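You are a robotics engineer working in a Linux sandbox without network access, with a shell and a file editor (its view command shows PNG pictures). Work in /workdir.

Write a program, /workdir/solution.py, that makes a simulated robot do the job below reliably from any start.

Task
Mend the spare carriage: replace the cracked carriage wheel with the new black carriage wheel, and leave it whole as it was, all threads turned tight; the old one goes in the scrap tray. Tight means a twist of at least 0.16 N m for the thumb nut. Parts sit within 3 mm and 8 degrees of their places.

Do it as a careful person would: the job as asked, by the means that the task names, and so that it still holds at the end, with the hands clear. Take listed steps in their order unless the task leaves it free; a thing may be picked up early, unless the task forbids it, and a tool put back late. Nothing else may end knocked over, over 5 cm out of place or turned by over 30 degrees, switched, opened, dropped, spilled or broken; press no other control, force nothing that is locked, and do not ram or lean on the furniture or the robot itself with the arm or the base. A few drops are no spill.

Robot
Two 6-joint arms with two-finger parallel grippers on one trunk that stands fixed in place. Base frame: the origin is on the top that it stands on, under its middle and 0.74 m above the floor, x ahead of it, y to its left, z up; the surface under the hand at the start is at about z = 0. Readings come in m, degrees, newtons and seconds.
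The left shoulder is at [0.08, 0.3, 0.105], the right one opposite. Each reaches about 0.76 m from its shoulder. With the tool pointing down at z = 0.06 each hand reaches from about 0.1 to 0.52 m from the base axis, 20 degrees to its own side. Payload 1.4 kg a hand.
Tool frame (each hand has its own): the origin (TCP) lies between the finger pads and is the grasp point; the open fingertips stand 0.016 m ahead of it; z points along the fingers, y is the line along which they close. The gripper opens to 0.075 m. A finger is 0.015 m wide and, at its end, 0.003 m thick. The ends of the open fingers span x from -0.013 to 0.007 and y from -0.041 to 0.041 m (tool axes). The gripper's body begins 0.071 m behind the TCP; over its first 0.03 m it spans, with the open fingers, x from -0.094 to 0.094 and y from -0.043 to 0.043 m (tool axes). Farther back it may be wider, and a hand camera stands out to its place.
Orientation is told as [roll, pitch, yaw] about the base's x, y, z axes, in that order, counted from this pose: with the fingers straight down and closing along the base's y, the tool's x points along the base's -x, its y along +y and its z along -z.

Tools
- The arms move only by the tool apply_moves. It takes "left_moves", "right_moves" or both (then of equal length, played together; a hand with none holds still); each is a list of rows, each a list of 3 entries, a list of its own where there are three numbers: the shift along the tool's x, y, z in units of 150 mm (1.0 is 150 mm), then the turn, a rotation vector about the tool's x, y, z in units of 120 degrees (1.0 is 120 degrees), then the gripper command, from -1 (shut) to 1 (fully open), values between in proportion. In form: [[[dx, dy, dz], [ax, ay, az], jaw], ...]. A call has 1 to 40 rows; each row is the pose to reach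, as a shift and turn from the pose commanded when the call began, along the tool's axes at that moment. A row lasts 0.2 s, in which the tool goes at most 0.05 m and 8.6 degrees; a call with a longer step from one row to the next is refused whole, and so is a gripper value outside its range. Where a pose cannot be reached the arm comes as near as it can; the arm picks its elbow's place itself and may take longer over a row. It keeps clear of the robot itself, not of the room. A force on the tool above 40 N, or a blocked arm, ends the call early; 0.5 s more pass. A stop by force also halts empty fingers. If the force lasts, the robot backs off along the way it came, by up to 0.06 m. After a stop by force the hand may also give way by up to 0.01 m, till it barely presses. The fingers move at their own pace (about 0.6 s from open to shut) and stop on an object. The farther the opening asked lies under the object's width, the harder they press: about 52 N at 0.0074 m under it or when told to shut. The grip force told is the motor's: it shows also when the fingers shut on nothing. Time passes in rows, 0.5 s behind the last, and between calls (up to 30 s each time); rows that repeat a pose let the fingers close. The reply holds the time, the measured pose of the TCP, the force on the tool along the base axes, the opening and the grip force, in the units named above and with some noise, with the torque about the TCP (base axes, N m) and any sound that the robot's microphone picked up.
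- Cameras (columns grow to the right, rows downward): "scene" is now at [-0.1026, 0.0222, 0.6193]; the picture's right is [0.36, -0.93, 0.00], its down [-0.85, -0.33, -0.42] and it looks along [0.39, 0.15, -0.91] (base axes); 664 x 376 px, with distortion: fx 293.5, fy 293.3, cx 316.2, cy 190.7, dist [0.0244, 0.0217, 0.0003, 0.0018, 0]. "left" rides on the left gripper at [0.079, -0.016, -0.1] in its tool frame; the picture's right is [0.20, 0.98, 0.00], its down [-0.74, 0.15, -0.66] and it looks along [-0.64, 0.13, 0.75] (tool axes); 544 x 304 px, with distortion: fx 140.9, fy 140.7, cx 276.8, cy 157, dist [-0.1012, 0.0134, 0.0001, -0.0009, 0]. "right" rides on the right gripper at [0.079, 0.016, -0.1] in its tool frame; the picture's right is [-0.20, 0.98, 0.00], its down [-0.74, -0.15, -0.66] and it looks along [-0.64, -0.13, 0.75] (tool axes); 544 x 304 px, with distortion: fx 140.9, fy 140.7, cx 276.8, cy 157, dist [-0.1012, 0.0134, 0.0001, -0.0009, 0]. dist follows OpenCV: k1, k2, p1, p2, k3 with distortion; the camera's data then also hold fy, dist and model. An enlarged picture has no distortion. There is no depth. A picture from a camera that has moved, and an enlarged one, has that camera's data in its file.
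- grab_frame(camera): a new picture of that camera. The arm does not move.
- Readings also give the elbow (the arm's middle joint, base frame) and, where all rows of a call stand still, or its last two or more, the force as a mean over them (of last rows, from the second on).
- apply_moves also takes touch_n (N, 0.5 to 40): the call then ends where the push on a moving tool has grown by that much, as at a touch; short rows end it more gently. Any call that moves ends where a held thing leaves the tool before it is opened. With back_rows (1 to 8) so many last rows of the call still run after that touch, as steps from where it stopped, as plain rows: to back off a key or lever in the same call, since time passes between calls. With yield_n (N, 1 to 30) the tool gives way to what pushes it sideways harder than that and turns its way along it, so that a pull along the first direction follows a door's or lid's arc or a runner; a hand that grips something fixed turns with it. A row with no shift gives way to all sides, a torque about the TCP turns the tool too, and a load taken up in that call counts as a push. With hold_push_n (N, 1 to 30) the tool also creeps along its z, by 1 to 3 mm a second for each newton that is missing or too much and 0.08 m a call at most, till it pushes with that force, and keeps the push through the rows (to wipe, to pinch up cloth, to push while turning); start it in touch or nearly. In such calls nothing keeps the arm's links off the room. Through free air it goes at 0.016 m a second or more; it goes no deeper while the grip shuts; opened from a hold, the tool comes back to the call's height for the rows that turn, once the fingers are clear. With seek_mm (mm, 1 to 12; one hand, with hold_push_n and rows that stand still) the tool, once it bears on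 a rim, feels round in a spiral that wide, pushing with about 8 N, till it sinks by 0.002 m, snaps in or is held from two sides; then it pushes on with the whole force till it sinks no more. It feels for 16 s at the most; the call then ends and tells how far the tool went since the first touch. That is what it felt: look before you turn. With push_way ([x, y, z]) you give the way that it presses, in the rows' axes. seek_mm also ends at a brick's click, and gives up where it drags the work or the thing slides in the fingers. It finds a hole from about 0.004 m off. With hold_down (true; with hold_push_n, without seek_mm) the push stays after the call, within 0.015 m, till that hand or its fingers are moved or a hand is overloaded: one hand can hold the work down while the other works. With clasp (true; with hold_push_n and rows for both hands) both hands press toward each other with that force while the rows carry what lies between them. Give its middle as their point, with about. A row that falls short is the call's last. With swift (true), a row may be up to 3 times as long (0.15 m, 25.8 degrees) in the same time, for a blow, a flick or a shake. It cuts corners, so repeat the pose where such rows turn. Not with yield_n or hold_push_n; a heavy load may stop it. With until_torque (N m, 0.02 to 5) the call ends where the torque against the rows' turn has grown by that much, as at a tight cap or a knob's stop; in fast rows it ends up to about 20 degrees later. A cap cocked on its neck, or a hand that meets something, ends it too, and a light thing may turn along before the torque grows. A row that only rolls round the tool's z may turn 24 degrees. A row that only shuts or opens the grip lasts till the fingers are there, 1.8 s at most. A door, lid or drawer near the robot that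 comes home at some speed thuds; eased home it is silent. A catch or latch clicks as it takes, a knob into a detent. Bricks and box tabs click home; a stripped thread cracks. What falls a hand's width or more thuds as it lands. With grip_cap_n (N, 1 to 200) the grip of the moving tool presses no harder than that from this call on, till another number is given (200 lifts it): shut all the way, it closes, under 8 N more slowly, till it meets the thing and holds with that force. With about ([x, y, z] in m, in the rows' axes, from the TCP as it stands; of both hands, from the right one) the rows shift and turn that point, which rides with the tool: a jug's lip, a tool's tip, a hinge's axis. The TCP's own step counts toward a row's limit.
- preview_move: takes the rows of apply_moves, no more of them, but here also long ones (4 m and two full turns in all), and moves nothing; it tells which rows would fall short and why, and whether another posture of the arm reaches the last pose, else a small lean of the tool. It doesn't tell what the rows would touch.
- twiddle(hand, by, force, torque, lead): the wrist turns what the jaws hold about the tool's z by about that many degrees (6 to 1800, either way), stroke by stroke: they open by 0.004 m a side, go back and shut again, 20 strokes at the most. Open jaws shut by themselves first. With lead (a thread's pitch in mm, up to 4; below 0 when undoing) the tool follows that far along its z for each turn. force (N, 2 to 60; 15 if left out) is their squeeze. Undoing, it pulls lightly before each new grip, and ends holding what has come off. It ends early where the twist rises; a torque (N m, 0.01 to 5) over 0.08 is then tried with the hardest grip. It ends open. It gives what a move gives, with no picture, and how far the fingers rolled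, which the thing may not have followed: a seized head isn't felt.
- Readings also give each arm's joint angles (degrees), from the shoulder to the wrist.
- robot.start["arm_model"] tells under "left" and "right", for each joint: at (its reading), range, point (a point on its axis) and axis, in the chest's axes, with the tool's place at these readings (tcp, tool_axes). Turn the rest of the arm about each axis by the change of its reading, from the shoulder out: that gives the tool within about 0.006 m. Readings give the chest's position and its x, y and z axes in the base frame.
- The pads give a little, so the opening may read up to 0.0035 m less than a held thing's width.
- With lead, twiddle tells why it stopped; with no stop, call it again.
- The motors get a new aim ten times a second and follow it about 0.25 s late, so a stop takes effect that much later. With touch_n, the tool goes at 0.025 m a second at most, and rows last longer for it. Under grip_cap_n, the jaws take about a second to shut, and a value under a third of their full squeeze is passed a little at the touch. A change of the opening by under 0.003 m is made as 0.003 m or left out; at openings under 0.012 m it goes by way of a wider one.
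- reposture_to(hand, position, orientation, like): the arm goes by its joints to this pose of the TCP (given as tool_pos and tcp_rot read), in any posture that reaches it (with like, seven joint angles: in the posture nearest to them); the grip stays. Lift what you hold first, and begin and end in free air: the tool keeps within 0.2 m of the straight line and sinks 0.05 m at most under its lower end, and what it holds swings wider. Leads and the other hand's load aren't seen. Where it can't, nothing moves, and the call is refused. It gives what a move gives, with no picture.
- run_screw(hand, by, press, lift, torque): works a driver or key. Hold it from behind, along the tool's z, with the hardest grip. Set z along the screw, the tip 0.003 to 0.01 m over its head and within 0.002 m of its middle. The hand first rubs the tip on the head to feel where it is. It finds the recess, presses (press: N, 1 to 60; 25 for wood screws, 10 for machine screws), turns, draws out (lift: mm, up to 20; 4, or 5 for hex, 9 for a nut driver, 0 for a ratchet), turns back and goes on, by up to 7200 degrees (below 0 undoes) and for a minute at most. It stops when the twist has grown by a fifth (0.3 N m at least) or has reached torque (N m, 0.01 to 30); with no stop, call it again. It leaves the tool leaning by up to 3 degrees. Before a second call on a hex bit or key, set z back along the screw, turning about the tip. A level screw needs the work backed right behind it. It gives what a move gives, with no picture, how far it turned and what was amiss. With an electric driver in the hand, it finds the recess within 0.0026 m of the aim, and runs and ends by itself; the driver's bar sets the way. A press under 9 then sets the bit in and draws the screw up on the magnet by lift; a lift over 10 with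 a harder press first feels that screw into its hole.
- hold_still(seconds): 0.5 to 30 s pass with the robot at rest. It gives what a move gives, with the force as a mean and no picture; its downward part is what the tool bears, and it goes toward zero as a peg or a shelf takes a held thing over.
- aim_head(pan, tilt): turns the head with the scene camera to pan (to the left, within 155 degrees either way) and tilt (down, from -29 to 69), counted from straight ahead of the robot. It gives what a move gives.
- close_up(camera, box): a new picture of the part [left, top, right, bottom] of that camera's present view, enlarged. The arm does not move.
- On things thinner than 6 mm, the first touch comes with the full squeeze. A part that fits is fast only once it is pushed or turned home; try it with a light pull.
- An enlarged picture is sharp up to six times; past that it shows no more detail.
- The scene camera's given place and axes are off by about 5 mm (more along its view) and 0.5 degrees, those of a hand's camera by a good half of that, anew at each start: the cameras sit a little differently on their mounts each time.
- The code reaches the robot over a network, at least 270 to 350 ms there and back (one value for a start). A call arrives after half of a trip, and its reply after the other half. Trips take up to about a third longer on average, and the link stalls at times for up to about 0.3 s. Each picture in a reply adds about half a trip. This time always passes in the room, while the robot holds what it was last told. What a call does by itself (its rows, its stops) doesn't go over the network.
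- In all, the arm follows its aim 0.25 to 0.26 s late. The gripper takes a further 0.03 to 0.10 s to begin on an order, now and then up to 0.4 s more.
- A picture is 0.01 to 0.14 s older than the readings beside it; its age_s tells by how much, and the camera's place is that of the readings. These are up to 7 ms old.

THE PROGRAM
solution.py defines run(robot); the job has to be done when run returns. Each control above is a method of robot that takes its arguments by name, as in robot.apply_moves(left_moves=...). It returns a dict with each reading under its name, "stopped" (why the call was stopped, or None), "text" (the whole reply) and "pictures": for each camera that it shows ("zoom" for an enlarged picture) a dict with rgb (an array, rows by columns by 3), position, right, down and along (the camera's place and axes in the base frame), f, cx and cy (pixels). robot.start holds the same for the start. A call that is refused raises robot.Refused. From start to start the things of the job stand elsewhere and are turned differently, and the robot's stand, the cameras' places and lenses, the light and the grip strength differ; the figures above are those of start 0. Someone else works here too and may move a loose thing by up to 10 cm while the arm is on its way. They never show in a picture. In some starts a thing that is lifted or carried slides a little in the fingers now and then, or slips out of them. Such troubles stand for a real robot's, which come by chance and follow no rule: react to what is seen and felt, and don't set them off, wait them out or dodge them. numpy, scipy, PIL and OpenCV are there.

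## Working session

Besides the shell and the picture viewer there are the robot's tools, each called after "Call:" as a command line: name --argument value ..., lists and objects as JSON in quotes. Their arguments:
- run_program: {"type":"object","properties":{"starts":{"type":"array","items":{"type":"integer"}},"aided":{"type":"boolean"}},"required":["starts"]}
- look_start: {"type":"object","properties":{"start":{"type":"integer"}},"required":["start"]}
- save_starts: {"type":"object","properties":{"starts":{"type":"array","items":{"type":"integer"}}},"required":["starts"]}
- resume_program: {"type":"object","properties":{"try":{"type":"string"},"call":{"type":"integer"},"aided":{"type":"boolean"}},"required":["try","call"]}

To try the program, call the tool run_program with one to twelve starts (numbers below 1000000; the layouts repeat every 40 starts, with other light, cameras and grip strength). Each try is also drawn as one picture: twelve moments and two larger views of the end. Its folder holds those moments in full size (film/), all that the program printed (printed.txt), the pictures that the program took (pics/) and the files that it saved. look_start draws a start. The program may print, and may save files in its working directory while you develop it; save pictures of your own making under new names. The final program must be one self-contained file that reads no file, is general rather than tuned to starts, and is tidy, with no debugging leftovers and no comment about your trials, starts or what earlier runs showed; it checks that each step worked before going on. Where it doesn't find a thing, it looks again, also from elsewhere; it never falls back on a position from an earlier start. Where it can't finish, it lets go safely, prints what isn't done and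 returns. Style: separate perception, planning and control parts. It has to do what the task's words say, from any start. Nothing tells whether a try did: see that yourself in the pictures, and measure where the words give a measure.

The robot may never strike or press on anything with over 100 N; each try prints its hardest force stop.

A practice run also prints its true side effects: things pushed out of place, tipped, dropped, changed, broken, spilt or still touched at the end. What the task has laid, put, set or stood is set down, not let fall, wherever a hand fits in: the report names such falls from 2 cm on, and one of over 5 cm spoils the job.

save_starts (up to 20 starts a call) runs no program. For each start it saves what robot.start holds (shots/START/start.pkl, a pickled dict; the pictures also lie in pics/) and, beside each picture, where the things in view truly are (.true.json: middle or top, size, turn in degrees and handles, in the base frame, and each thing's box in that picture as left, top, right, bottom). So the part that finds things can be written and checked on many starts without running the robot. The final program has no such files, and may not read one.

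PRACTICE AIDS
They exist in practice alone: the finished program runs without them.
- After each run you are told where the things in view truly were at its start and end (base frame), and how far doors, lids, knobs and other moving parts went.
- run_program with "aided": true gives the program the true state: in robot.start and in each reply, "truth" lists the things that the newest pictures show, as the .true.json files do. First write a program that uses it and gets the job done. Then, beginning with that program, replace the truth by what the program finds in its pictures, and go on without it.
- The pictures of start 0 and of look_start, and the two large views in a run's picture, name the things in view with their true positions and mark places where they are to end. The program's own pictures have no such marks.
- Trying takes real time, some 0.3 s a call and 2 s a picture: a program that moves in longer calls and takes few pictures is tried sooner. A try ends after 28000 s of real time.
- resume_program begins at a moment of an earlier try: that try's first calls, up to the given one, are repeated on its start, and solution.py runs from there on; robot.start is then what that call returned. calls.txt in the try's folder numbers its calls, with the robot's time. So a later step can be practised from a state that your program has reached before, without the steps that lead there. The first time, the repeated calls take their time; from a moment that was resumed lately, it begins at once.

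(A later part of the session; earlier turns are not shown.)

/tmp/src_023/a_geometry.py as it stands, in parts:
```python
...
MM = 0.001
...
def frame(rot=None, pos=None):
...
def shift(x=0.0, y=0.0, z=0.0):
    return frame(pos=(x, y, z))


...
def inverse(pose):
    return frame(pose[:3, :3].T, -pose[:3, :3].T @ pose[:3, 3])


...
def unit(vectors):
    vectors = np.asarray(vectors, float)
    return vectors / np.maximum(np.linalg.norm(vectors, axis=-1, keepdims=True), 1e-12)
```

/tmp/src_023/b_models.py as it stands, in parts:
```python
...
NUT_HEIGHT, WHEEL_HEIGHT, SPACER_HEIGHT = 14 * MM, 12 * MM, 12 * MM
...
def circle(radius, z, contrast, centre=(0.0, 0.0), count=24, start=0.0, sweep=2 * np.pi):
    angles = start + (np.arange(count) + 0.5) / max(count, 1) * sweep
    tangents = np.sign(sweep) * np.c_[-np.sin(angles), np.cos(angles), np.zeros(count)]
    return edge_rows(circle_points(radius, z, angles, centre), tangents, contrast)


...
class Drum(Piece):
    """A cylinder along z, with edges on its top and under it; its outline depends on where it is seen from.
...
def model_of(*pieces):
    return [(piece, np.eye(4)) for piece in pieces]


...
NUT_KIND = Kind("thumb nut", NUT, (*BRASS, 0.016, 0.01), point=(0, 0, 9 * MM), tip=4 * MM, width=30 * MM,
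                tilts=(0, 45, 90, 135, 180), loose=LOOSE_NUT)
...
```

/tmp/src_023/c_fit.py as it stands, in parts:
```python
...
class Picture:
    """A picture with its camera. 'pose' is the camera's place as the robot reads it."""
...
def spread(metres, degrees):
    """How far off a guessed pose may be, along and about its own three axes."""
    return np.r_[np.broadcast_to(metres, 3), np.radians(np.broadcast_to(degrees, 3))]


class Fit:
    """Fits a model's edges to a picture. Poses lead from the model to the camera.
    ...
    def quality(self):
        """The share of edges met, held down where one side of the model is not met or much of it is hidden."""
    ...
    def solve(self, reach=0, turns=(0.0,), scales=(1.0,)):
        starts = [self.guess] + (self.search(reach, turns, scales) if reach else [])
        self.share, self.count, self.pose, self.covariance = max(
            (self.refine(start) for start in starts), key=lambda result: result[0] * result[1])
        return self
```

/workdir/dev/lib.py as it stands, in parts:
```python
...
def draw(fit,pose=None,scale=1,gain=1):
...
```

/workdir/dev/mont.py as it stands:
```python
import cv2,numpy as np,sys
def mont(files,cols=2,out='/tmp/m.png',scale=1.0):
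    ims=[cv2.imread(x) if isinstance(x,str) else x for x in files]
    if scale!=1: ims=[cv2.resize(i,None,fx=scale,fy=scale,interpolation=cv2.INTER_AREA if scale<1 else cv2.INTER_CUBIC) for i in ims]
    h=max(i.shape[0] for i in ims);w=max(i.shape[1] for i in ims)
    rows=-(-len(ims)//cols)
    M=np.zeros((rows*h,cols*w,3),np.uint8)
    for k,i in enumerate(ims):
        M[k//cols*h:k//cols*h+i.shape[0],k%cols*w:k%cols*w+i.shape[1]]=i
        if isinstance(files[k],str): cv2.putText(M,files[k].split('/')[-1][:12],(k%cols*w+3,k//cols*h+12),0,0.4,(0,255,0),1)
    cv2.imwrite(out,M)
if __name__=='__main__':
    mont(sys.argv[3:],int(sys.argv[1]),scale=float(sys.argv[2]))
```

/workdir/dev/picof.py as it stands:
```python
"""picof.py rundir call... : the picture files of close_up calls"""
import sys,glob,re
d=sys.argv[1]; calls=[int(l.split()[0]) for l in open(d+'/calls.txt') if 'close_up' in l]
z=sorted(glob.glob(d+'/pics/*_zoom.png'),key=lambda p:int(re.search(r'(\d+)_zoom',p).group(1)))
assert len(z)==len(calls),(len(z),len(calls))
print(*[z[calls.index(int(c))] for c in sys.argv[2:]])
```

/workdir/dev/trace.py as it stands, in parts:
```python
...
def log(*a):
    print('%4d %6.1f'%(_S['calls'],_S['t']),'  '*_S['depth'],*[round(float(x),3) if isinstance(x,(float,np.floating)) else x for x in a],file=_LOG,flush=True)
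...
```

View /tmp/m.png

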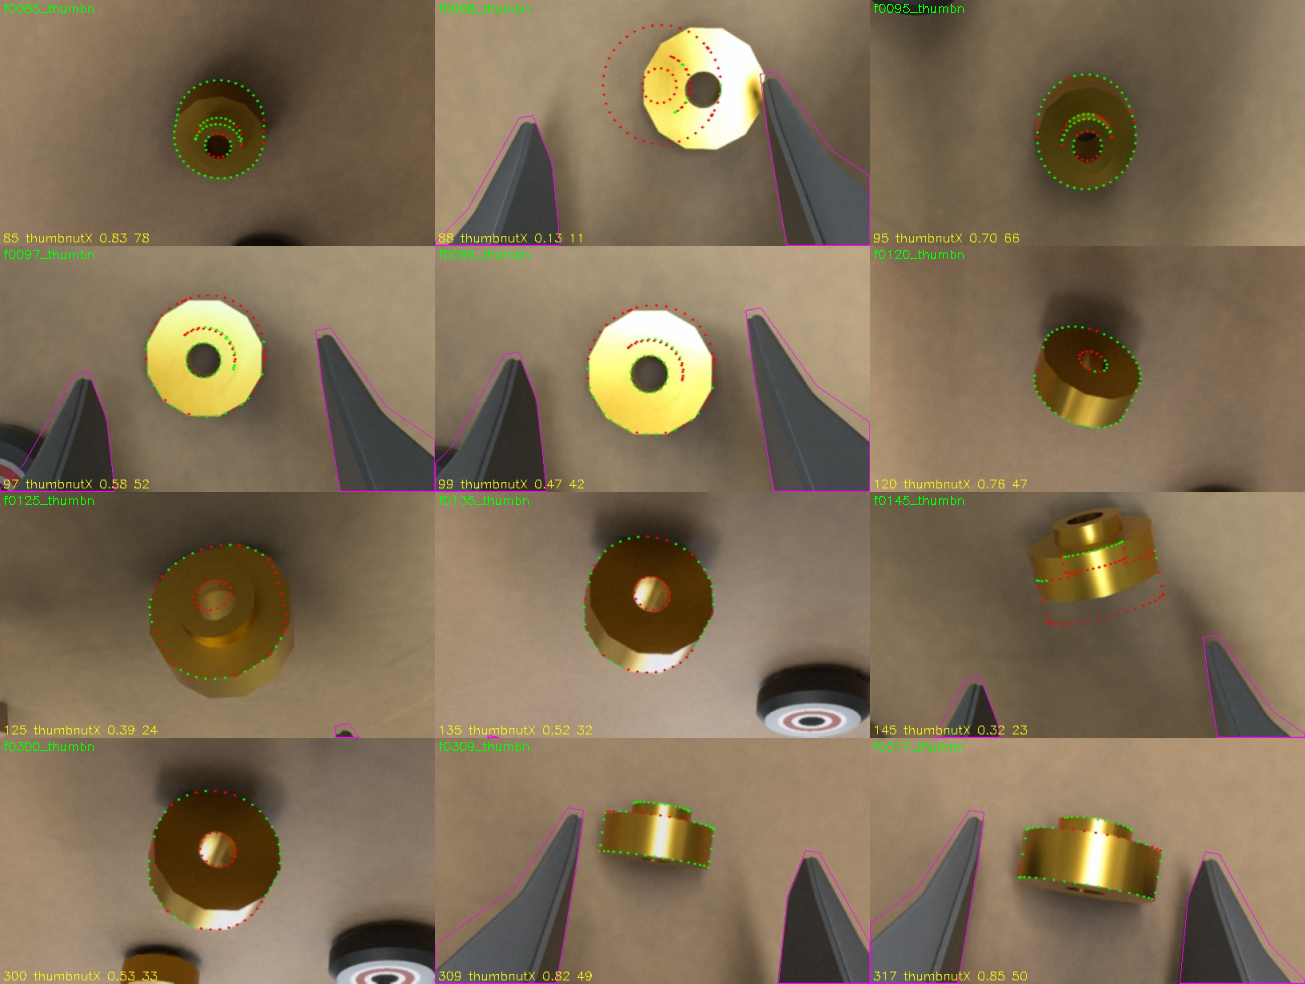

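```bash
cd /workdir; sed -n 42,225p src/c_fit.py
```

```text
    def colours(self, pixels):
        pixels = np.asarray(pixels, np.float32)
        return cv2.remap(self.rgb, pixels[..., 0], pixels[..., 1], cv2.INTER_LINEAR, borderMode=cv2.BORDER_REPLICATE)

    def paint(self, canvas, model, values):
        """Fill the outlines of a model that is given in the camera's frame."""
        for (piece, at), value in zip(model, values):
            if len(piece.hull):
                points = moved(at, piece.hull)
                if points[:, 2].max() > 0.02:
                    pixels = np.clip(self.project(points), -8000, 8000).round().astype(np.int32)
                    cv2.fillConvexPoly(canvas, cv2.convexHull(pixels), value)
        return canvas

    def outline(self, model):
        return self.paint(np.zeros((self.height, self.width), np.uint8), model, itertools.repeat(1))


def spread(metres, degrees):
    """How far off a guessed pose may be, along and about its own three axes."""
    return np.r_[np.broadcast_to(metres, 3), np.radians(np.broadcast_to(degrees, 3))]


class Fit:
    """Fits a model's edges to a picture. Poses lead from the model to the camera.

    'cover' is a model, in the camera's frame, of what stands in front.
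    """

    def __init__(self, picture, model, guess, doubt, cover=()):
        self.picture, self.model, self.guess, self.doubt = picture, model, guess, doubt
        self.covered = picture.outline(cover)
        self.pose, self.share, self.count, self.covariance = guess, 0.0, 0, np.diag(doubt ** 2)

    def samples(self, pose, with_hidden=False):
        """The model's edge samples that show at this pose."""
        eye = inverse(pose)[:3, 3]
        from_above = moved(inverse(self.model[0][1]), eye)[2] > 0
        model, rows, layers = self.model if from_above else self.model[::-1], [], []
        for layer, (piece, at) in enumerate(model, 1):
            edges = piece.edges(moved(inverse(at), eye))
            rows.append(np.c_[moved(at, edges[:, :3]), edges[:, 3:6] @ at[:3, :3].T, edges[:, 6]])
            layers.append(np.full(len(edges), layer))
        rows, layers = np.vstack(rows), np.concatenate(layers)
        picture = self.picture
        canvas = picture.paint(np.zeros_like(self.covered), placed(model, pose), itertools.count(1))
        if not with_hidden:
            canvas[self.covered > 0] = 255
        canvas = cv2.dilate(canvas, np.ones((7, 7), np.uint8))
        points = moved(pose, rows[:, :3])
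        pixels = picture.project(points)
        within = picture.inside(pixels, 3)
        u, v = np.clip(pixels, 0, (picture.width - 1, picture.height - 1)).astype(int).T
        return rows[(points[:, 2] > 0.03) & np.where(within, canvas[v, u] <= layers, with_hidden)]

    def in_picture(self, rows, pose):
        """Pixels and outward normals of edge samples."""
        pixels = self.picture.project(moved(pose, rows[:, :3]))
        along = unit(self.picture.project(moved(pose, rows[:, :3] + 1e-4 * rows[:, 3:6])) - pixels)
        return pixels, np.c_[-along[:, 1], along[:, 0]]

    @staticmethod
    def agreement(kinds, step):
        """How well a step in log colour suits each kind of edge (1: fully)."""
        signed = np.einsum("n...c,nc->n...", step, CONTRAST_WEIGHTS[kinds])
        unsigned = np.abs(step).max(-1) / CONTRASTS["any"][1]
        return np.where((kinds == ANY).reshape((-1,) + (1,) * (signed.ndim - 1)), unsigned, signed)

    def merits(self, rows, pixels, normals):
        """How well edge samples suit the picture when they lie at each of several sets of pixels."""
        picture, sides, shown = self.picture, [], True
        for offset in (-3.0 * normals, 3.0 * normals):
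            spots = (pixels + offset[:, None]).round().astype(int)
            u, v = np.clip(spots[..., 0], 0, picture.width - 1), np.clip(spots[..., 1], 0, picture.height - 1)
            shown = shown & (u == spots[..., 0]) & (v == spots[..., 1]) & (self.covered[v, u] == 0)
            sides.append(picture.soft_logs[v, u])
        merit = np.clip(self.agreement(rows[:, 6].astype(int), sides[0] - sides[1]), -0.5, 1.0)
        return np.where(shown, merit, 0.15)

    @staticmethod
    def weakest_side(merits, normals):
        """The mean merit of the edge samples on the side of a model where that is least."""
        weights = np.maximum(circle_points(1.0, 0.0, np.radians(np.arange(0, 360, 45)))[:, :2] @ normals.T, 0.0) ** 4
        return ((weights @ merits + 0.5).T / (weights.sum(1) + 1.0)).min(-1)

    def search(self, reach, turns, scales, keep=3):
        """The best poses among those that show the model up to 'reach' pixels elsewhere."""
        steps = np.arange(-reach, reach + 1, 2 if reach < 50 else 3).astype(int)
        shifts = np.stack(np.meshgrid(steps, steps), -1).reshape(-1, 2)
        found = []
        for turn, scale in itertools.product(turns, scales):
            pose = frame(self.guess[:3, :3], self.guess[:3, 3] * scale) @ spin("z", turn)
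            rows = self.samples(pose, with_hidden=True)
            rows = rows[::max(1, len(rows) // 130)]
            if len(rows) < 8:
                continue
            pixels, normals = self.in_picture(rows, pose)
            score, middle = self.merits(rows, pixels[:, None] + shifts, normals).mean(0), pixels.mean(0)
            for _ in range(keep):
                best = int(np.argmax(score))
                before, after = unit(self.picture.rays([middle, middle + shifts[best]]))
                found.append((score[best], from_twist(np.r_[0, 0, 0, np.cross(before, after)]) @ pose))
                score[np.abs(shifts - shifts[best]).max(1) < 9] = -9.0
        return [pose for _, pose in sorted(found, key=lambda item: -item[0])[:keep]]

    def at(self, guess):
        """The same fit, from another guess."""
        other = copy.copy(self)
        other.guess = guess
        return other

    def slide(self, shifts, keep=3):
        """Scores and fits from the best of the guesses that shifts along its own axes give."""
        rows = self.samples(self.guess, with_hidden=True)
        rows = rows[::max(1, len(rows) // 30)]
        points = moved(self.guess, rows[:, :3])[:, None] + shifts @ self.guess[:3, :3].T
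        normals = self.in_picture(rows, self.guess)[1]
        merits = self.merits(rows, self.picture.project(points), normals)
        score, found = merits.mean(0) + self.weakest_side(merits, normals), []
        for _ in range(keep):
            best = shifts[np.argmax(score)]
            found.append((score.max(), self.at(self.guess @ shift(*best))))
            score[np.abs(shifts - best).max(1) < 8 * MM] = -9.0
        return found

    def nearest_edges(self, rows, pixels, normals, reach):
        """For each sample, how far along its normal the most likely edge lies, and its merit."""
        offsets = np.arange(-reach - 3.0, reach + 3.01, 0.5)
        profile = self.picture.colours(pixels[:, None] + offsets[None, :, None] * normals[:, None])
        logs = self.picture.logs(profile)
        slope = np.linalg.norm(profile[:, 2:] - profile[:, :-2], axis=-1)[:, 3:-3]
        merit = self.agreement(rows[:, 6].astype(int), logs[:, :-8] - logs[:, 8:])[:, 1:-1]
        before, here, after = slope[:, :-2], slope[:, 1:-1], slope[:, 2:]
        offsets = offsets[5:-5]
        merit = np.where((here >= before) & (here > after), np.clip(merit, 0, 1.5), 0.0)
        best = np.argmax(merit * np.exp(-0.5 * (offsets / reach) ** 2), 1)
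        pick = np.arange(len(rows)), best
        bend = np.minimum(before[pick] - 2 * here[pick] + after[pick], -1e-6)
        fine = np.clip(0.25 * (before[pick] - after[pick]) / bend, -0.25, 0.25)
        return offsets[best] + fine, np.minimum(merit[pick], 1.0)

    def refine(self, pose, reaches=(9, 6, 4, 3, 2)):
        """Draw the model onto the picture's edges; gives (share of edges met, their number, pose, covariance)."""
        prior, grain = np.diag(self.doubt ** -2.0), max(1.0, 0.25 * MM * self.picture.focal / max(pose[2, 3], 0.05))
        for reach in np.maximum(reaches, round(2 * grain)):
            rows = self.samples(pose)
            if len(rows) < 10:
                return 0.0, 0, pose, np.diag(self.doubt ** 2)
            pixels, normals = self.in_picture(rows, pose)
            offsets, merit = self.nearest_edges(rows, pixels, normals, reach)
            targets = pixels + offsets[:, None] * normals
            for _ in range(4):
                points = moved(pose, rows[:, :3])
                miss = ((targets - self.picture.project(points)) * normals).sum(1)
                across = -(normals * points[:, :2]).sum(1) / points[:, 2]
                pull = (np.c_[normals, across] * (self.picture.focal / points[:, 2:])) @ pose[:3, :3]
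                slopes = np.c_[pull, np.cross(rows[:, :3], pull)]
                weights = np.where(merit > 0.25, merit, 0.0) / (1 + (miss / (0.35 * reach)) ** 2) ** 2 / 1.5
                normal_matrix = slopes.T @ (weights[:, None] * slopes) + prior
                off_guess = to_twist(inverse(self.guess) @ pose)
                pose = pose @ from_twist(np.linalg.solve(normal_matrix, slopes.T @ (weights * miss) - prior @ off_guess))
        met = (merit > 0.3) & (np.abs(miss) < 1.3 * grain)
        return float(met.mean()), int(met.sum()), pose, np.linalg.inv(normal_matrix)

    def support(self):
        """How much of the picture speaks for the fit."""
        return self.count * (1.0 + self.share)

    def quality(self):
        """The share of edges met, held down where one side of the model is not met or much of it is hidden."""
        if self.count < 10:
            return 0.0
        rows = self.samples(self.pose)
        pixels, normals = self.in_picture(rows, self.pose)
        met = self.nearest_edges(rows, pixels, normals, 2)[1] > 0.3
        return min(self.share, self.weakest_side(met, normals) + 0.25,
                   self.count / (0.7 * len(self.samples(self.pose, with_hidden=True))))

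    def solve(self, reach=0, turns=(0.0,), scales=(1.0,)):
        starts = [self.guess] + (self.search(reach, turns, scales) if reach else [])
        self.share, self.count, self.pose, self.covariance = max(
            (self.refine(start) for start in starts), key=lambda result: result[0] * result[1])
        return self
```

```bash
cd /workdir; sed -n 1,135p src/b_models.py | grep -v '^$' ; sed -n 228,296p src/b_models.py; cat dev/drops.py; grep -c "follow" runs/0{2,19}*/log.txt | grep -v ':0' | tr '\n' ' '; grep -h "follow False" runs/0{2,19}*/log.txt | wc -l;  grep -h "follow True" runs/0{2,19}*/log.txt | wc -l
```

```text
# ======================================================================
# Models of the things
# ======================================================================
# A model is a list of pieces, from the lowest up. A piece hides what lies
# under it and shows edges. Each edge says how its inside differs from its
# outside: weights on log red, green and blue, and the step that counts fully.
CONTRASTS = {
    "steel": ((0.0, 0.0, 1.0), 0.45),
    "dark": ((-0.3, -0.4, -0.3), 0.45),
    "light": ((0.3, 0.4, 0.3), 0.35),
    "brass": ((0.6, 0.4, -1.0), 0.5),
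    "blue": ((-1.0, 0.0, 1.0), 0.5),
    "red": ((1.0, -1.0, 0.0), 0.4),
    "not red": ((-1.0, 1.0, 0.0), 0.4),
    "grey": ((-1.0, 0.0, 1.0), 0.25),
    "any": ((0.0, 0.0, 0.0), 0.3),
}
CONTRAST_NAMES = list(CONTRASTS)
CONTRAST_WEIGHTS = np.array([np.array(w) / step for w, step in CONTRASTS.values()], np.float32)
ANY = CONTRAST_NAMES.index("any")
# The carriage's frame: x runs from the single post to the pair, z = 0 is the table.
POSTS = np.array([[-40.0, 0.0], [36.0, 52.0], [36.0, -52.0]]) * MM
POST_TOP, POST_SHOULDER, PITCH = 65 * MM, 60.5 * MM, 1.25 * MM
NEST_HALF = np.array([81.0, 94.0]) * MM
WHEEL_SEAT, SPACER_SEAT, TOP_PLATE_SEAT, NUT_SEAT = 20 * MM, 32 * MM, 44 * MM, 53 * MM
NUT_TRAVEL = POST_SHOULDER - NUT_SEAT
NUT_HEIGHT, WHEEL_HEIGHT, SPACER_HEIGHT = 14 * MM, 12 * MM, 12 * MM
TOP_PLATE_THICKNESS, BLOCK_TOP, BLOCK_MIDDLE = 8 * MM, 28 * MM, 32 * MM
TRAY_HALF, TRAY_RIM, TRAY_FLOOR = np.array([65.0, 55.0]) * MM, 30 * MM, 4 * MM
FINGERTIP, BACK_OF_HAND, LINK_RADIUS, ELBOW_RADIUS = 16 * MM, (-0.044, 0.0, -0.11), 0.05, 0.08
def edge_rows(points, tangents, contrast):
    """Edge samples as rows: point, tangent (inside on its left), contrast."""
    return np.c_[points, unit(tangents), np.full(len(points), CONTRAST_NAMES.index(contrast))]
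def circle_points(radius, z, angles, centre=(0.0, 0.0)):
    return np.c_[centre[0] + radius * np.cos(angles), centre[1] + radius * np.sin(angles),
                 np.full(len(angles), z)]
def circle(radius, z, contrast, centre=(0.0, 0.0), count=24, start=0.0, sweep=2 * np.pi):
    angles = start + (np.arange(count) + 0.5) / max(count, 1) * sweep
    tangents = np.sign(sweep) * np.c_[-np.sin(angles), np.cos(angles), np.zeros(count)]
    return edge_rows(circle_points(radius, z, angles, centre), tangents, contrast)
def line(a, b, contrast, spacing=4 * MM):
    a, b = np.array(a, float), np.array(b, float)
    count = max(1, int(round(np.linalg.norm(b - a) / spacing)))
    shares = (np.arange(count)[:, None] + 0.5) / count
    return edge_rows(a + shares * (b - a), np.tile(b - a, (count, 1)), contrast)
def rectangle(x0, x1, y0, y1):
    return np.array([[x0, y0], [x1, y0], [x1, y1], [x0, y1]])
class Piece:
    """A convex piece with edges that look the same from everywhere."""
    def __init__(self, hull=(), edges=(), is_round=False):
        self.hull, self.round = np.array(hull, float).reshape(-1, 3), is_round
        self.fixed = np.vstack([np.zeros((0, 7)), *edges])
    def edges(self, eye):
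        return self.fixed
class Drum(Piece):
    """A cylinder along z, with edges on its top and under it; its outline depends on where it is seen from.
    Seen at a slope below 'glare', an end mirrors its surroundings and only its near rim shows.
    Chamfers of the size 'bevel' lie beyond its ends; they show only from the side.
    """
    def __init__(self, radius, z0, z1, contrast=None, edges=(), count=40, under=(), glare=0.0, bevel=0.0):
        angles = np.linspace(0, 2 * np.pi, 20, endpoint=False)
        super().__init__(np.vstack([circle_points(radius, z, angles) for z in (z0, z1)]), edges, True)
        self.radius, self.z0, self.z1, self.contrast = radius, z0, z1, contrast
        self.count, self.under, self.glare, self.bevel = count, under, glare, bevel
    def edges(self, eye):
        aside = np.hypot(eye[0], eye[1])
        rows = [self.fixed if eye[2] > self.z1 + 0.15 * aside else self.fixed[:0]]
        rows += self.under if eye[2] < self.z0 - 0.15 * aside else []
        if self.contrast is not None:
            toward, half = np.arctan2(eye[1], eye[0]), np.arccos(min(1.0, self.radius / max(aside, 1e-9)))
            extra = self.bevel * max(0.0, 1.0 - abs(eye[2] - (self.z0 + self.z1) / 2) / max(aside, 1e-9))
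            for z, start, way in ((self.z1 + extra, toward + half, 1), (self.z0 - extra, toward - half, -1)):
                beyond = way * (eye[2] - z)
                sweep = way * (2 * (np.pi - half) if beyond > self.glare * aside else -2 * half)
                rows.append(circle(self.radius, z, "any" if 0 < beyond < self.glare * aside else self.contrast,
                                   count=round(self.count * abs(sweep) / (2 * np.pi)), start=start, sweep=sweep))
            if half > 0.1:
                low, high = (circle_points(self.radius, z, np.array([toward - half, toward + half]))
                             for z in (self.z0, self.z1))
                rows += [line(high[0], low[0], self.contrast, 3 * MM), line(low[1], high[1], self.contrast, 3 * MM)]
        return np.vstack(rows)
class Slab(Piece):
    """An upright prism; shows the top edge of a side that faces away, else the bottom edge."""
    def __init__(self, corners, z0, z1, contrast=None, sides=None, edges=(), spacing=4 * MM):
        super().__init__([[*c, z] for c in corners for z in (z0, z1)], edges)
        if sides is None:
            sides = [(a + (b - a) * 0.06, b - (b - a) * 0.06) for a, b in zip(corners, np.roll(corners, -1, 0))]
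        self.sides = [(np.array(a), np.array(b), *(line([*a, z], [*b, z], contrast, spacing) for z in (z0, z1)))
                      for a, b in (sides if contrast else [])]
    def edges(self, eye):
        rows = [self.fixed]
        for a, b, bottom, top in self.sides:
            faces_eye = (b - a)[1] * (eye[0] - a[0]) - (b - a)[0] * (eye[1] - a[1]) > 0
            rows.append(bottom if faces_eye else top)
        return np.vstack(rows)
def placed(model, pose):
    """A model is a list of (piece, pose); this gives it at another pose."""
    return [(piece, pose @ at) for piece, at in model]
def model_of(*pieces):
    return [(piece, np.eye(4)) for piece in pieces]
def masked(model):
    """The same shape, only to hide things."""
    return [(Piece(piece.hull, is_round=piece.round), at) for piece, at in model]
LOOSE_SPACER = model_of(Drum(8 * MM, 0.0, SPACER_HEIGHT, "any", [circle(4.5 * MM, SPACER_HEIGHT, "dark")], 48, glare=99.0))


class Kind:
    """A sort of thing: its model, the headings to try, and its look from afar.

    The look is the colour that sets it off from the table (weights, and from where to where
    that counts) and the size and height of that patch. A part that gets handled also has the
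    point between the pads, how high over its foot the fingertips stay, its width there, the
    tilts in which it may come to lie, and the model of how it looks when it lies loose.
    """

    def __init__(self, name, model, look, turns=(0.0,), point=None, tip=None, width=None, tilts=(0,), loose=None):
        self.name, self.model, self.look, self.turns, self.tilts = name, model, look, turns, tilts
        self.point, self.tip, self.width, self.loose = point, tip, width, loose or model
        self.hull = np.vstack([moved(at, piece.hull) for piece, at in model])
        self.radius, self.height = np.linalg.norm(self.hull[:, :2], axis=1).max(), self.hull[:, 2].max()
        edges = np.vstack([moved(at, piece.edges(UP)[:, :3]) for piece, at in model])
        self.footprint = edges[::max(1, len(edges) // 24)] * (1, 1, 0) + 5 * MM * UP
        self.round, self.flat = len(turns) == 1, self
        self.levels = np.array((0, 8, 52, 62) if self.round else (0, 8, 20, 33, 50, 63)) * MM
        self.opening = None if width is None else width + 17 * MM

    def on_edge(self):
        """A round kind as one that stands on its edge and is gripped by its faces, and the former's pose in the latter."""
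        stand = shift(z=self.radius) @ spin("x", 90) @ shift(z=-self.height / 2)
        kind = Kind(self.name, placed(self.model, stand), self.look, ALL_ROUND,
                    point=self.radius * UP, tip=self.radius - 5 * MM, width=self.height)
        kind.flat = self
        return kind, stand

    def ways_to_lie(self):
        """Poses in which it may lie on a level."""
        return [spin("z", yaw) @ self.tipped(angle) for angle in self.tilts
                for yaw in (range(0, 360, 30) if angle % 180 else self.turns)]

    def tipped(self, angle):
        """Its pose when tipped about y, with its middle over the origin and its lowest point level with that."""
        pose = spin("y", angle) @ shift(z=-self.height / 2)
        return shift(z=-moved(pose, self.hull)[:, 2].min() if angle else self.height / 2) @ pose


def make_carriage(parts):
    """The carriage with these (model, pose) on it."""
    layers = [(masked(SPACER), shift(*post, WHEEL_SEAT - SPACER_HEIGHT)) for post in POSTS] + list(parts)
    for post in POSTS:
        top = max(height_round(placed(model, at), post) for model, at in layers)
        if top < POST_TOP:
            layers.append((make_post(POST_TOP - top), shift(*post, top)))
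    return BASE + [entry for model, at in sorted(layers, key=lambda layer: layer[1][2, 3]) for entry in placed(model, at)]


BLUE, RED, BRASS = ((-1, 0, 1), (0.6, 0.9)), ((1, -1, 0), (0.2, 0.4)), ((0.2, 0.8, -1), (0.12, 0.35))
BLACK, GREY = ((-0.6, -0.7, 0.3), (0.1, 0.45)), ((-1, 0, 1), (0.1, 0.35))
ALL_ROUND = tuple(range(0, 360, 10))
WHOLE_CARRIAGE = make_carriage([(TOP_PLATE, shift(z=TOP_PLATE_SEAT))] + [
    (model, shift(*post, z)) for post in POSTS
    for model, z in ((masked(NEW_WHEEL), WHEEL_SEAT), (masked(SPACER), SPACER_SEAT), (NUT, NUT_SEAT))])

CARRIAGE_KIND = Kind("carriage", WHOLE_CARRIAGE, (*BLUE, 0.05, 0.05), ALL_ROUND)
TRAY_KIND = Kind("scrap tray", make_tray(), (*RED, 0.06, 0.015), ALL_ROUND[:18])
TOP_PLATE_KIND = Kind("top plate", TOP_PLATE, (*BLUE, 0.05, 0.008), ALL_ROUND, (BLOCK_MIDDLE, 0, 18 * MM), 11 * MM, 20 * MM)
NUT_KIND = Kind("thumb nut", NUT, (*BRASS, 0.016, 0.01), point=(0, 0, 9 * MM), tip=4 * MM, width=30 * MM,
                tilts=(0, 45, 90, 135, 180), loose=LOOSE_NUT)
SPACER_KIND = Kind("spacer", SPACER, (*GREY, 0.011, 0.007), point=(0, 0, 7 * MM), tip=2.5 * MM, width=16 * MM,
                   tilts=(0, 90), loose=LOOSE_SPACER)
NEW_WHEEL_KIND, CRACKED_WHEEL_KIND = (
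    Kind(name, model, (*colour, 0.02, 0.007), point=(0, 0, 6 * MM), tip=1.5 * MM, width=37 * MM, tilts=(0, 30, 60, 90))
    for name, model, colour in (("new wheel", NEW_WHEEL, BLACK), ("cracked wheel", CRACKED_WHEEL, GREY)))

# test only: let go of parts on purpose over the carriage, and fetch them again
def _drop_test(self):
    b=self.bench; rng=np.random.default_rng(int(abs(self.robot.start['left_tool_pos'][0])*1e5)+_SEED); out=[]
    if not self.persist(self.survey): return ['survey']
    def near_foot():
        part=b.new_wheel; self.search(part)
        if part.place!='hand':
            w,t,pl=self.next_move(part,'carriage'); log('!! PLAN wheel',w.arm.side,_name(t),pl)
            if pl=='carriage': return
            self.engage(w).take(part,t); w.set_down(t.end,pl)
        self.bring(part,'table')
    out.append('wheel%d'%self.persist(near_foot))
    def drop(part):
        self.bring(part,'table')
        w,t,pl=self.next_move(part,'table'); self.engage(w).take(part,t)
        r=0.07 if part.kind.round else 0.12
        xy=rng.uniform(-1,1,2)*r; p=moved(b.carriage,(*xy,OVER_POSTS))
        w.travel(upright(p,heading(t.start) if not part.kind.round else w.planner().outward(shift(*p))+rng.uniform(-50,50))@inverse(w.hold))
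        log('!! INJECT drop of',part.kind.name,'at',xy*1e3)
        w.arm.move([],w.arm.opening+0.006); w.arm.move([],0.0); w.recover()
    def cycle(part,n):
        if not self.persist(self.remove,part): out.append(part.kind.name+' remove failed'); return False
        for k in range(n):
            t0=_S['t']
            if not self.persist(drop,part): out.append(part.kind.name+' take failed'); return False
            ok=self.persist(self.remove,part); out.append('%s:%d(%.0fs)'%(part.kind.name[-5:],ok,_S['t']-t0)); log('!! RESULT',out[-1])
            if not ok: return False
        return True
    for nut in b.nuts: cycle(nut,_N[0])
    cycle(b.top_plate,_N[1])
    if b.top_plate.place!='carriage':
        for nut in b.nuts:
            if nut.place!='table': out.append('late%d'%self.persist(self.remove,nut))
        cycle(b.spacer,_N[2]); cycle(b.cracked_wheel,_N[3])
    return out
Job.run=_drop_test
_SEED=2; _N=(2,1,2,1)
runs/020_start25/log.txt:6 runs/020_start28/log.txt:57 runs/020_start3/log.txt:92 runs/020_start32/log.txt:63 runs/021_start13/log.txt:35 runs/021_start20/log.txt:43 runs/021_start36/log.txt:56 runs/021_start5/log.txt:41 runs/022_start112/log.txt:2 runs/024_start302/log.txt:13 66
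342
```

```bash
cd /workdir; for d in runs/020_* runs/021_* runs/022_start112 runs/024_start302; do grep -B2 "TROUBLE.*not where it was" $d/log.txt | grep -B1 "follow False" | grep "fit " | sed "s|^|${d#runs/} |; s/  */ /g" | cut -c1-110; done; grep -h "RESULT" runs/02[01]*/log.txt | awk '{print $5}' | sed 's/(.*//' | sort | uniq -c;  sed -n '/^def make_nut/,/^$/p' src/b_models.py
```

```text
020_start25 105 210.3 fit thumbnut 0.57 32 d [-0.2 -0.6 -0.6] [ 1.3 -1.4 -0. ] sd [1. 0.8 0.2] [0.6 0.8 0. ]
020_start25 151 295.4 fit thumbnut 0.18 15 d [-6.3 0.7 0.7] [0.1 0.3 0. ] sd [0.2 0.3 3. ] [5.4 3.5 0. ]
020_start28 407 801.8 fit thumbnut 0.56 45 d [-1.2 -1. -1.5] [ 0.2 -0.3 0. ] sd [0.5 0.2 0.3] [0.5 0.6 0. ]
020_start28 418 822.5 fit thumbnut 0.42 26 d [-2.4 -3.7 0.9] [-2.6 -0.7 0. ] sd [0.5 0.8 1. ] [2.3 2.2 0. ]
020_start28 429 849.5 fit thumbnut 0.52 32 d [-1. -1.5 1. ] [-0. 0.6 -0. ] sd [0.4 1. 1.3] [2. 2. 0.]
020_start28 440 870.4 fit thumbnut 0.56 35 d [ 0. 0.1 -2.1] [4.6 4.3 0. ] sd [0.2 0.2 0.7] [1.2 1.1 0. ]
020_start28 532 1067.7 fit thumbnut 0.53 47 d [-0.8 1. 2.5] [ 7.4 2.6 -0. ] sd [0.3 0.1 0.8] [0.8 0.9 0. ]
020_start28 543 1084.7 fit thumbnut 0.52 46 d [-3.5 -0.6 4. ] [-3.4 -8.9 -0. ] sd [0.3 0.2 0.6] [1.2 1. 0. ]
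020_start28 554 1103.2 fit thumbnut 0.56 35 d [ 1. 0.8 -4.4] [0.9 1.2 0. ] sd [0.3 0.3 0.9] [1.6 1.4 0. ]
020_start28 565 1123.9 fit thumbnut 0.29 18 d [ 0.9 2.6 -6.2] [ 6. -3.3 0. ] sd [0.9 0.4 1.6] [1.5 3.3 0. ]
020_start28 726 1404.2 fit thumbnut 0.50 44 d [ 0.4 0.5 -3.2] [ 0.1 -1.6 -0. ] sd [0.2 0.2 1.3] [1.1 1.1 0. ]
020_start28 737 1423.5 fit thumbnut 0.43 38 d [ 1.1 -0.2 -2.7] [ 0.7 -1. 0. ] sd [0.2 0.1 1.1] [1.2 1. 0. ]
020_start28 748 1441.7 fit thumbnut 0.39 24 d [ 2.5 0.1 -3.7] [ 4.7 -8.7 0. ] sd [0.3 0.3 1.1] [1.6 1.3 0. ]
020_start28 759 1458.2 fit thumbnut 0.55 48 d [ 0.2 -0.1 0.3] [10. -6.6 0. ] sd [0.2 0.1 0.8] [1. 0.7 0. ]
020_start28 854 1594.4 fit spacer 0.46 33 d [-0.3 -0.5 -8. ] [-3. 15.2 -0. ] sd [5.9 1.9 0.1] [0.6 1.1 0. ]
020_start28 1044 1832.5 fit spacer 0.29 28 d [-12. -3.7 -0.4] [ 5.7 2.7 -0. ] sd [0.9 0.3 0.7] [1.2 2.3 0. ]
020_start28 1080 1878.3 fit spacer 0.12 12 d [2.9 5.3 5.5] [ 0.9 6.4 -0. ] sd [5.2 0.8 2.6] [2.4 4.7 0. ]
020_start28 1094 1905.8 fit spacerX 0.52 35 q0.34 d [-8. -5.7 4.4] [-11. -1.1 1.4] sd [2.3 0.1 2.9] [0.8 5.9 0
020_start3 185 352.6 fit thumbnut 0.50 31 d [ 7.7 14.5 -3.6] [ 8.8 -4.2 -0. ] sd [0.3 0.4 1. ] [2.5 1.8 0. ]
020_start3 415 746.0 fit thumbnut 0.44 27 d [0.1 0.5 0.4] [-0.4 -4.7 -0. ] sd [0.3 0.7 1.3] [2.6 1.4 0. ]
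020_start3 670 1224.7 fit thumbnut 0.23 20 d [-0.3 -1.2 -2.9] [-1.8 -1.2 0. ] sd [1.5 0.4 0.6] [1. 1.6 0. ]
020_start3 705 1282.0 fit thumbnut 0.24 21 d [-1.4 -7.8 3. ] [-4.7 3.9 0. ] sd [3.5 0.1 0.8] [1.3 0.9 0. ]
020_start3 802 1438.4 fit thumbnut 0.43 37 d [-2.8 -0.1 1.5] [-0.5 -0.5 0. ] sd [1.5 0.2 0.6] [0.8 1. 0. ]
020_start3 896 1592.5 fit thumbnut 0.19 16 d [-2.4 0.5 -8.4] [-3.1 -1.8 -0. ] sd [2.5 0.2 0.5] [1.4 1.2 0. ]
020_start3 976 1776.7 fit thumbnutX 0.43 25 q0.43 d [ 2.6 -2.3 11.2] [ 2.7 0.7 -1.2] sd [2.2 0.3 1. ] [0.7 5.8
020_start3 1016 1859.5 fit thumbnut 0.33 19 d [ 3.3 -4.7 12.1] [ 2.7 -2.5 0. ] sd [2.5 0.9 0.4] [0.7 1.6 0. ]
020_start3 1056 1943.8 fit thumbnut 0.24 14 d [-0.1 9. 2.9] [ 1.9 -0.2 0. ] sd [2.4 0.5 0.3] [0.6 1.4 0. ]
020_start3 1069 1976.9 fit thumbnut 0.22 13 d [-0.8 11.7 2.9] [ 3. -0.7 -0. ] sd [2.8 0.8 0.2] [0.7 1.3 0. ]
020_start3 1202 2216.9 fit thumbnut 0.60 37 d [-0.2 2.1 -0.5] [ 0.5 3.6 -0. ] sd [0.3 0.2 0.9] [0.8 1.4 0. ]
020_start3 1217 2240.6 fit thumbnut 0.53 33 d [-3.6 -1.6 -6.1] [ 1.5 2.9 -0. ] sd [0.7 0.3 1.1] [1.5 2.2 0. ]
020_start3 1228 2258.1 fit thumbnut 0.59 33 d [ 0.4 1.3 -1.7] [ 1.7 -0.2 -0. ] sd [1. 1.2 1. ] [5.1 4.4 0. ]
020_start3 1243 2280.0 fit thumbnut 0.55 34 d [-0.6 -2.5 -0.4] [-2.4 -1.4 0. ] sd [0.6 0.4 1. ] [2. 1.5 0. ]
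020_start3 1255 2300.5 fit thumbnut 0.32 20 d [-0.6 -1.3 -6.3] [-2.4 2.4 0. ] sd [0.8 0.9 1.5] [3.4 3.3 0. ]
020_start3 1298 2373.3 fit thumbnut 0.34 21 d [-2.5 0.9 -3.2] [ 3.2 1.2 -0. ] sd [1. 0.5 1.9] [2. 3.1 0. ]
020_start3 1313 2398.4 fit thumbnut 0.60 37 d [-3. -0.6 -6.2] [-1.2 7.9 0. ] sd [0.3 0.3 0.7] [1.5 1.3 0. ]
020_start3 1346 2455.1 fit thumbnut 0.18 11 d [-0.5 10.3 4.3] [-2.4 0.3 -0. ] sd [2.9 1.4 1.8] [3.4 2. 0. ]
020_start3 1359 2488.3 fit thumbnut 0.15 9 d [3.2 1.4 5.6] [-1.6 0.1 -0. ] sd [2.5 0.9 1.3] [3.2 4.4 0. ]
020_start3 1444 2617.0 fit spacer 0.25 24 d [ 6.5 -3.1 -5.8] [-1.6 -0.6 0. ] sd [0.2 0.4 1.8] [1.6 1.2 0. ]
020_start3 1595 2798.4 fit spacer 0.53 38 d [ 3. -0.2 -8.3] [ 5. 5.6 -0. ] sd [1.7 0.2 0.2] [0.8 1. 0. ]
020_start3 1700 2927.0 fit spacer 0.53 38 d [ 0.5 0.4 10.9] [-1. 9.3 0. ] sd [0.9 0.2 0.6] [1.2 1.9 0. ]
020_start3 1711 2947.8 fit spacer 0.45 43 d [ 5.3 -4.3 4.1] [-4.6 -3.9 -0. ] sd [0.3 0.2 1.1] [0.9 0.9 0. ]
020_start32 893 1579.7 fit spacer 0.49 35 d [ 2.3 11.9 10.5] [-1.7 -6.1 0. ] sd [2. 0.4 1. ] [1.6 1.6 0. ]
020_start32 1081 1800.1 fit spacer 0.45 43 d [ 8.7 -2.9 -0. ] [-1.5 -0.5 -0. ] sd [0.2 0.2 0.8] [0.9 0.8 0. ]
020_start32 1138 1883.6 fit spacer 0.41 39 d [ 1.1 7.2 -3.3] [ 3.4 -4.3 0. ] sd [0.1 0.3 1.2] [1.4 1.2 0. ]
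021_start13 146 277.4 fit thumbnutX 0.49 42 q0.49 d [ 1.8 -1.7 -5.4] [4.5 3.7 0. ] sd [0.1 0.1 1.3] [2.2 1.7 0
021_start36 154 297.9 fit thumbnutX 0.47 37 q0.47 d [ 1.9 1.4 -3.9] [ 0.6 4.5 -0. ] sd [0.1 0.1 1.5] [2.7 1.9 
021_start36 248 488.6 fit thumbnutX 0.15 9 q0.00 d [-9.9 5.1 -0.2] [2.1 0. 0. ] sd [0.6 0.6 1.9] [4.5 5.3 0. ]
021_start5 588 997.8 fit thumbnutX 0.33 20 q0.29 d [-9. -6.1 -7.8] [ 0.8 -0. -0. ] sd [0.6 0.3 1.5] [2.5 4.4 0
021_start5 599 1030.5 fit thumbnutX 0.32 20 q0.29 d [-9.5 -6.2 -5.6] [ 0.1 -0.3 0. ] sd [0.5 0.3 2.2] [2.1 3.5
021_start5 610 1063.5 fit thumbnutX 0.29 17 q0.29 d [-8.8 -8.8 -6.1] [ 0.7 -0.7 -0. ] sd [0.5 0.3 1.4] [2.5 4.
021_start5 643 1147.8 fit thumbnutX 0.31 19 q0.29 d [-8.5 -6.9 -5.4] [1.9 1. 0. ] sd [0.5 0.4 1.7] [2.8 3.3 0.
024_start302 88 192.5 fit thumbnutX 0.13 11 q0.13 d [-1.2 -9.7 0.3] [-0.2 1.1 -0. ] sd [0.3 0.4 4.3] [4.3 1.5 
024_start302 125 266.8 fit thumbnutX 0.39 24 q0.39 d [0.3 0.7 1.1] [ 1.8 -13.9 -0. ] sd [0.8 0.2 0.7] [1.3 1.3
024_start302 135 289.0 fit thumbnutX 0.52 32 q0.52 d [ 6.3 -0.7 -5. ] [-1.9 2.2 -0. ] sd [0.6 0.2 0.6] [1.2 1.
024_start302 145 312.8 fit thumbnutX 0.32 23 q0.27 d [-0.7 4.1 -8.5] [-2.4 -7.5 0. ] sd [1.9 0.3 0.3] [0.8 1.7
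024_start302 300 678.5 fit thumbnutX 0.53 33 q0.50 d [ 3.6 -0.1 -3.1] [-0.8 0.9 0. ] sd [0.5 0.2 0.5] [1.3 1.9
     37 b
      4 pacer:0
      7 pacer:1
      2 plate:0
      7 plate:1
     10 wheel:1
def make_nut(bore):
    bottom, top = ([circle(4.2 * MM, z, bore, count=16, sweep=way * 2 * np.pi)] for z, way in ((0.0, -1), (NUT_HEIGHT, 1)))
    return model_of(Drum(7.5 * MM, 0.0, 3.8 * MM, "any", count=32, under=bottom, glare=99.0),
                    Drum(14.65 * MM, 3.8 * MM, NUT_HEIGHT, "brass", top, glare=0.45))
```

```bash
cd /workdir/dev; cat > t38.py <<'E'
"""offline: failed follows, again with the plain model and a wider reach"""
from lib import *
import re,subprocess
def load(p):
    j=json.load(open(p[:-4]+'.json')); j['rgb']=cv2.imread(p)[:,:,::-1]; return Picture(j)
ims=[]
for d in sorted(glob.glob('../runs/021_*'))+['../runs/024_start302']:
    L=open(d+'/log.txt').read().split('\n')
    for k,l in enumerate(L):
        if 'follow False' in l and 'thumbnutX' in L[k-1] and ('TROUBLE' in L[k+1] or '302' in d):
            call=int(l.split()[0]); v=[float(x) for x in re.findall(r'-?\d+\.?\d*',l.split('False')[1])]
            pic=load(subprocess.check_output(['python3','picof.py',d,str(call)]).decode().strip())
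            z=unit(np.array(v[3:])); x=unit(np.cross((.3,.9,.1),z)); pose=frame(np.c_[x,np.cross(z,x),z],np.array(v[:3])*MM)@shift(z=-7*MM)
            g=inverse(pic.pose)@pose; out=[]
            for model in (NUT_KIND.loose,NUT_KIND.model):
                f=Fit(pic,model,g,spread(10*MM,(6,6,.01))).solve(min(90,round(25*MM/g[2,3]*pic.focal))); out.append('%.2f q%.2f %d'%(f.share,f.quality(),f.count))
            print(d[8:],call,L[k-1].split()[4],out); ims.append(draw(f))
cv2.imwrite('/tmp/m.png',np.vstack([np.hstack([cv2.resize(i,(326,182)) for i in (ims+[ims[0]*0]*3)[k:k+4]]) for k in range(0,len(ims),4)]))
E
python3 t38.py
```

```text
021_start13 146 0.49 ['0.50 q0.50 38', '0.49 q0.49 37']
021_start36 154 0.47 ['0.49 q0.49 38', '0.22 q0.22 19']
021_start36 248 0.15 ['0.64 q0.48 32', '0.43 q0.43 21']
021_start5 588 0.33 ['0.44 q0.39 23', '0.72 q0.72 38']
021_start5 599 0.32 ['0.47 q0.42 25', '0.72 q0.72 38']
021_start5 610 0.29 ['0.46 q0.45 24', '0.79 q0.79 41']
021_start5 643 0.31 ['0.48 q0.36 26', '0.74 q0.74 40']
024_start302 88 0.13 ['0.68 q0.59 38', '0.51 q0.48 35']
024_start302 99 0.47 ['0.48 q0.48 43', '0.48 q0.48 43']
024_start302 125 0.39 ['0.42 q0.42 26', '0.35 q0.35 22']
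024_start302 135 0.52 ['0.53 q0.52 33', '0.71 q0.71 44']
024_start302 145 0.32 ['0.59 q0.59 44', '0.44 q0.44 41']
024_start302 300 0.53 ['0.50 q0.50 31', '0.77 q0.77 48']
```

View /tmp/m.png

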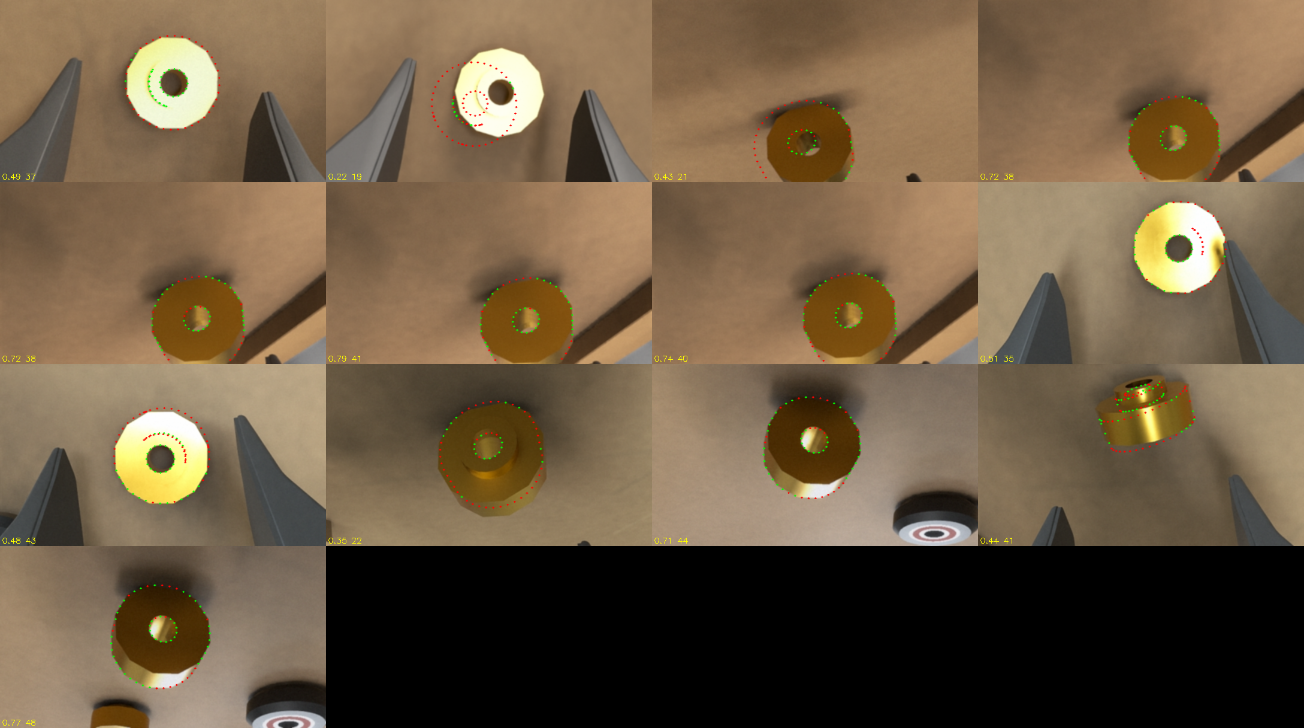

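```bash
cd /workdir/dev; python3 - <<'E'
s=open('t38.py').read()
s=s.replace("ims=[]\n","""ims=[]
def mk(bore,rim):
    bottom, top = ([circle(4.2 * MM, z, bore, count=16, sweep=way * 2 * np.pi)] for z, way in ((0.0, -1), (NUT_HEIGHT, 1)))
    return model_of(Drum(7.5 * MM, 0.0, 3.8 * MM, "any", count=32, under=bottom, glare=99.0), Drum(14.65 * MM, 3.8 * MM, NUT_HEIGHT, rim, top, glare=0.45))
""").replace("(NUT_KIND.loose,NUT_KIND.model)","(NUT_KIND.loose,NUT_KIND.model,mk('dark','any'),mk('any','any'))")
open('t38.py','w').write(s)
E
python3 t38.py
```

```text
021_start13 146 0.49 ['0.50 q0.50 38', '0.49 q0.49 37', '0.97 q0.97 83', '0.97 q0.97 85']
021_start36 154 0.47 ['0.49 q0.49 38', '0.22 q0.22 19', '0.99 q0.99 85', '0.93 q0.93 82']
021_start36 248 0.15 ['0.64 q0.48 32', '0.43 q0.43 21', '0.38 q0.29 19', '0.88 q0.88 45']
021_start5 588 0.33 ['0.44 q0.39 23', '0.72 q0.72 38', '0.60 q0.54 32', '0.91 q0.91 48']
021_start5 599 0.32 ['0.47 q0.42 25', '0.72 q0.72 38', '0.58 q0.58 31', '0.85 q0.85 45']
021_start5 610 0.29 ['0.46 q0.45 24', '0.79 q0.79 41', '0.59 q0.59 30', '0.87 q0.87 45']
021_start5 643 0.31 ['0.48 q0.36 26', '0.74 q0.74 40', '0.61 q0.58 33', '0.89 q0.89 48']
024_start302 88 0.13 ['0.68 q0.59 38', '0.51 q0.48 35', '0.95 q0.95 53', '0.96 q0.96 54']
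024_start302 99 0.47 ['0.48 q0.48 43', '0.48 q0.48 43', '0.72 q0.72 56', '0.72 q0.72 56']
024_start302 125 0.39 ['0.42 q0.42 26', '0.35 q0.35 22', '0.44 q0.44 27', '0.45 q0.45 28']
024_start302 135 0.52 ['0.53 q0.52 33', '0.71 q0.71 44', '0.66 q0.66 41', '0.85 q0.85 53']
024_start302 145 0.32 ['0.59 q0.59 44', '0.44 q0.44 41', '0.59 q0.59 44', '0.44 q0.44 41']
024_start302 300 0.53 ['0.50 q0.50 31', '0.77 q0.77 48', '0.61 q0.61 38', '0.89 q0.89 55']
```

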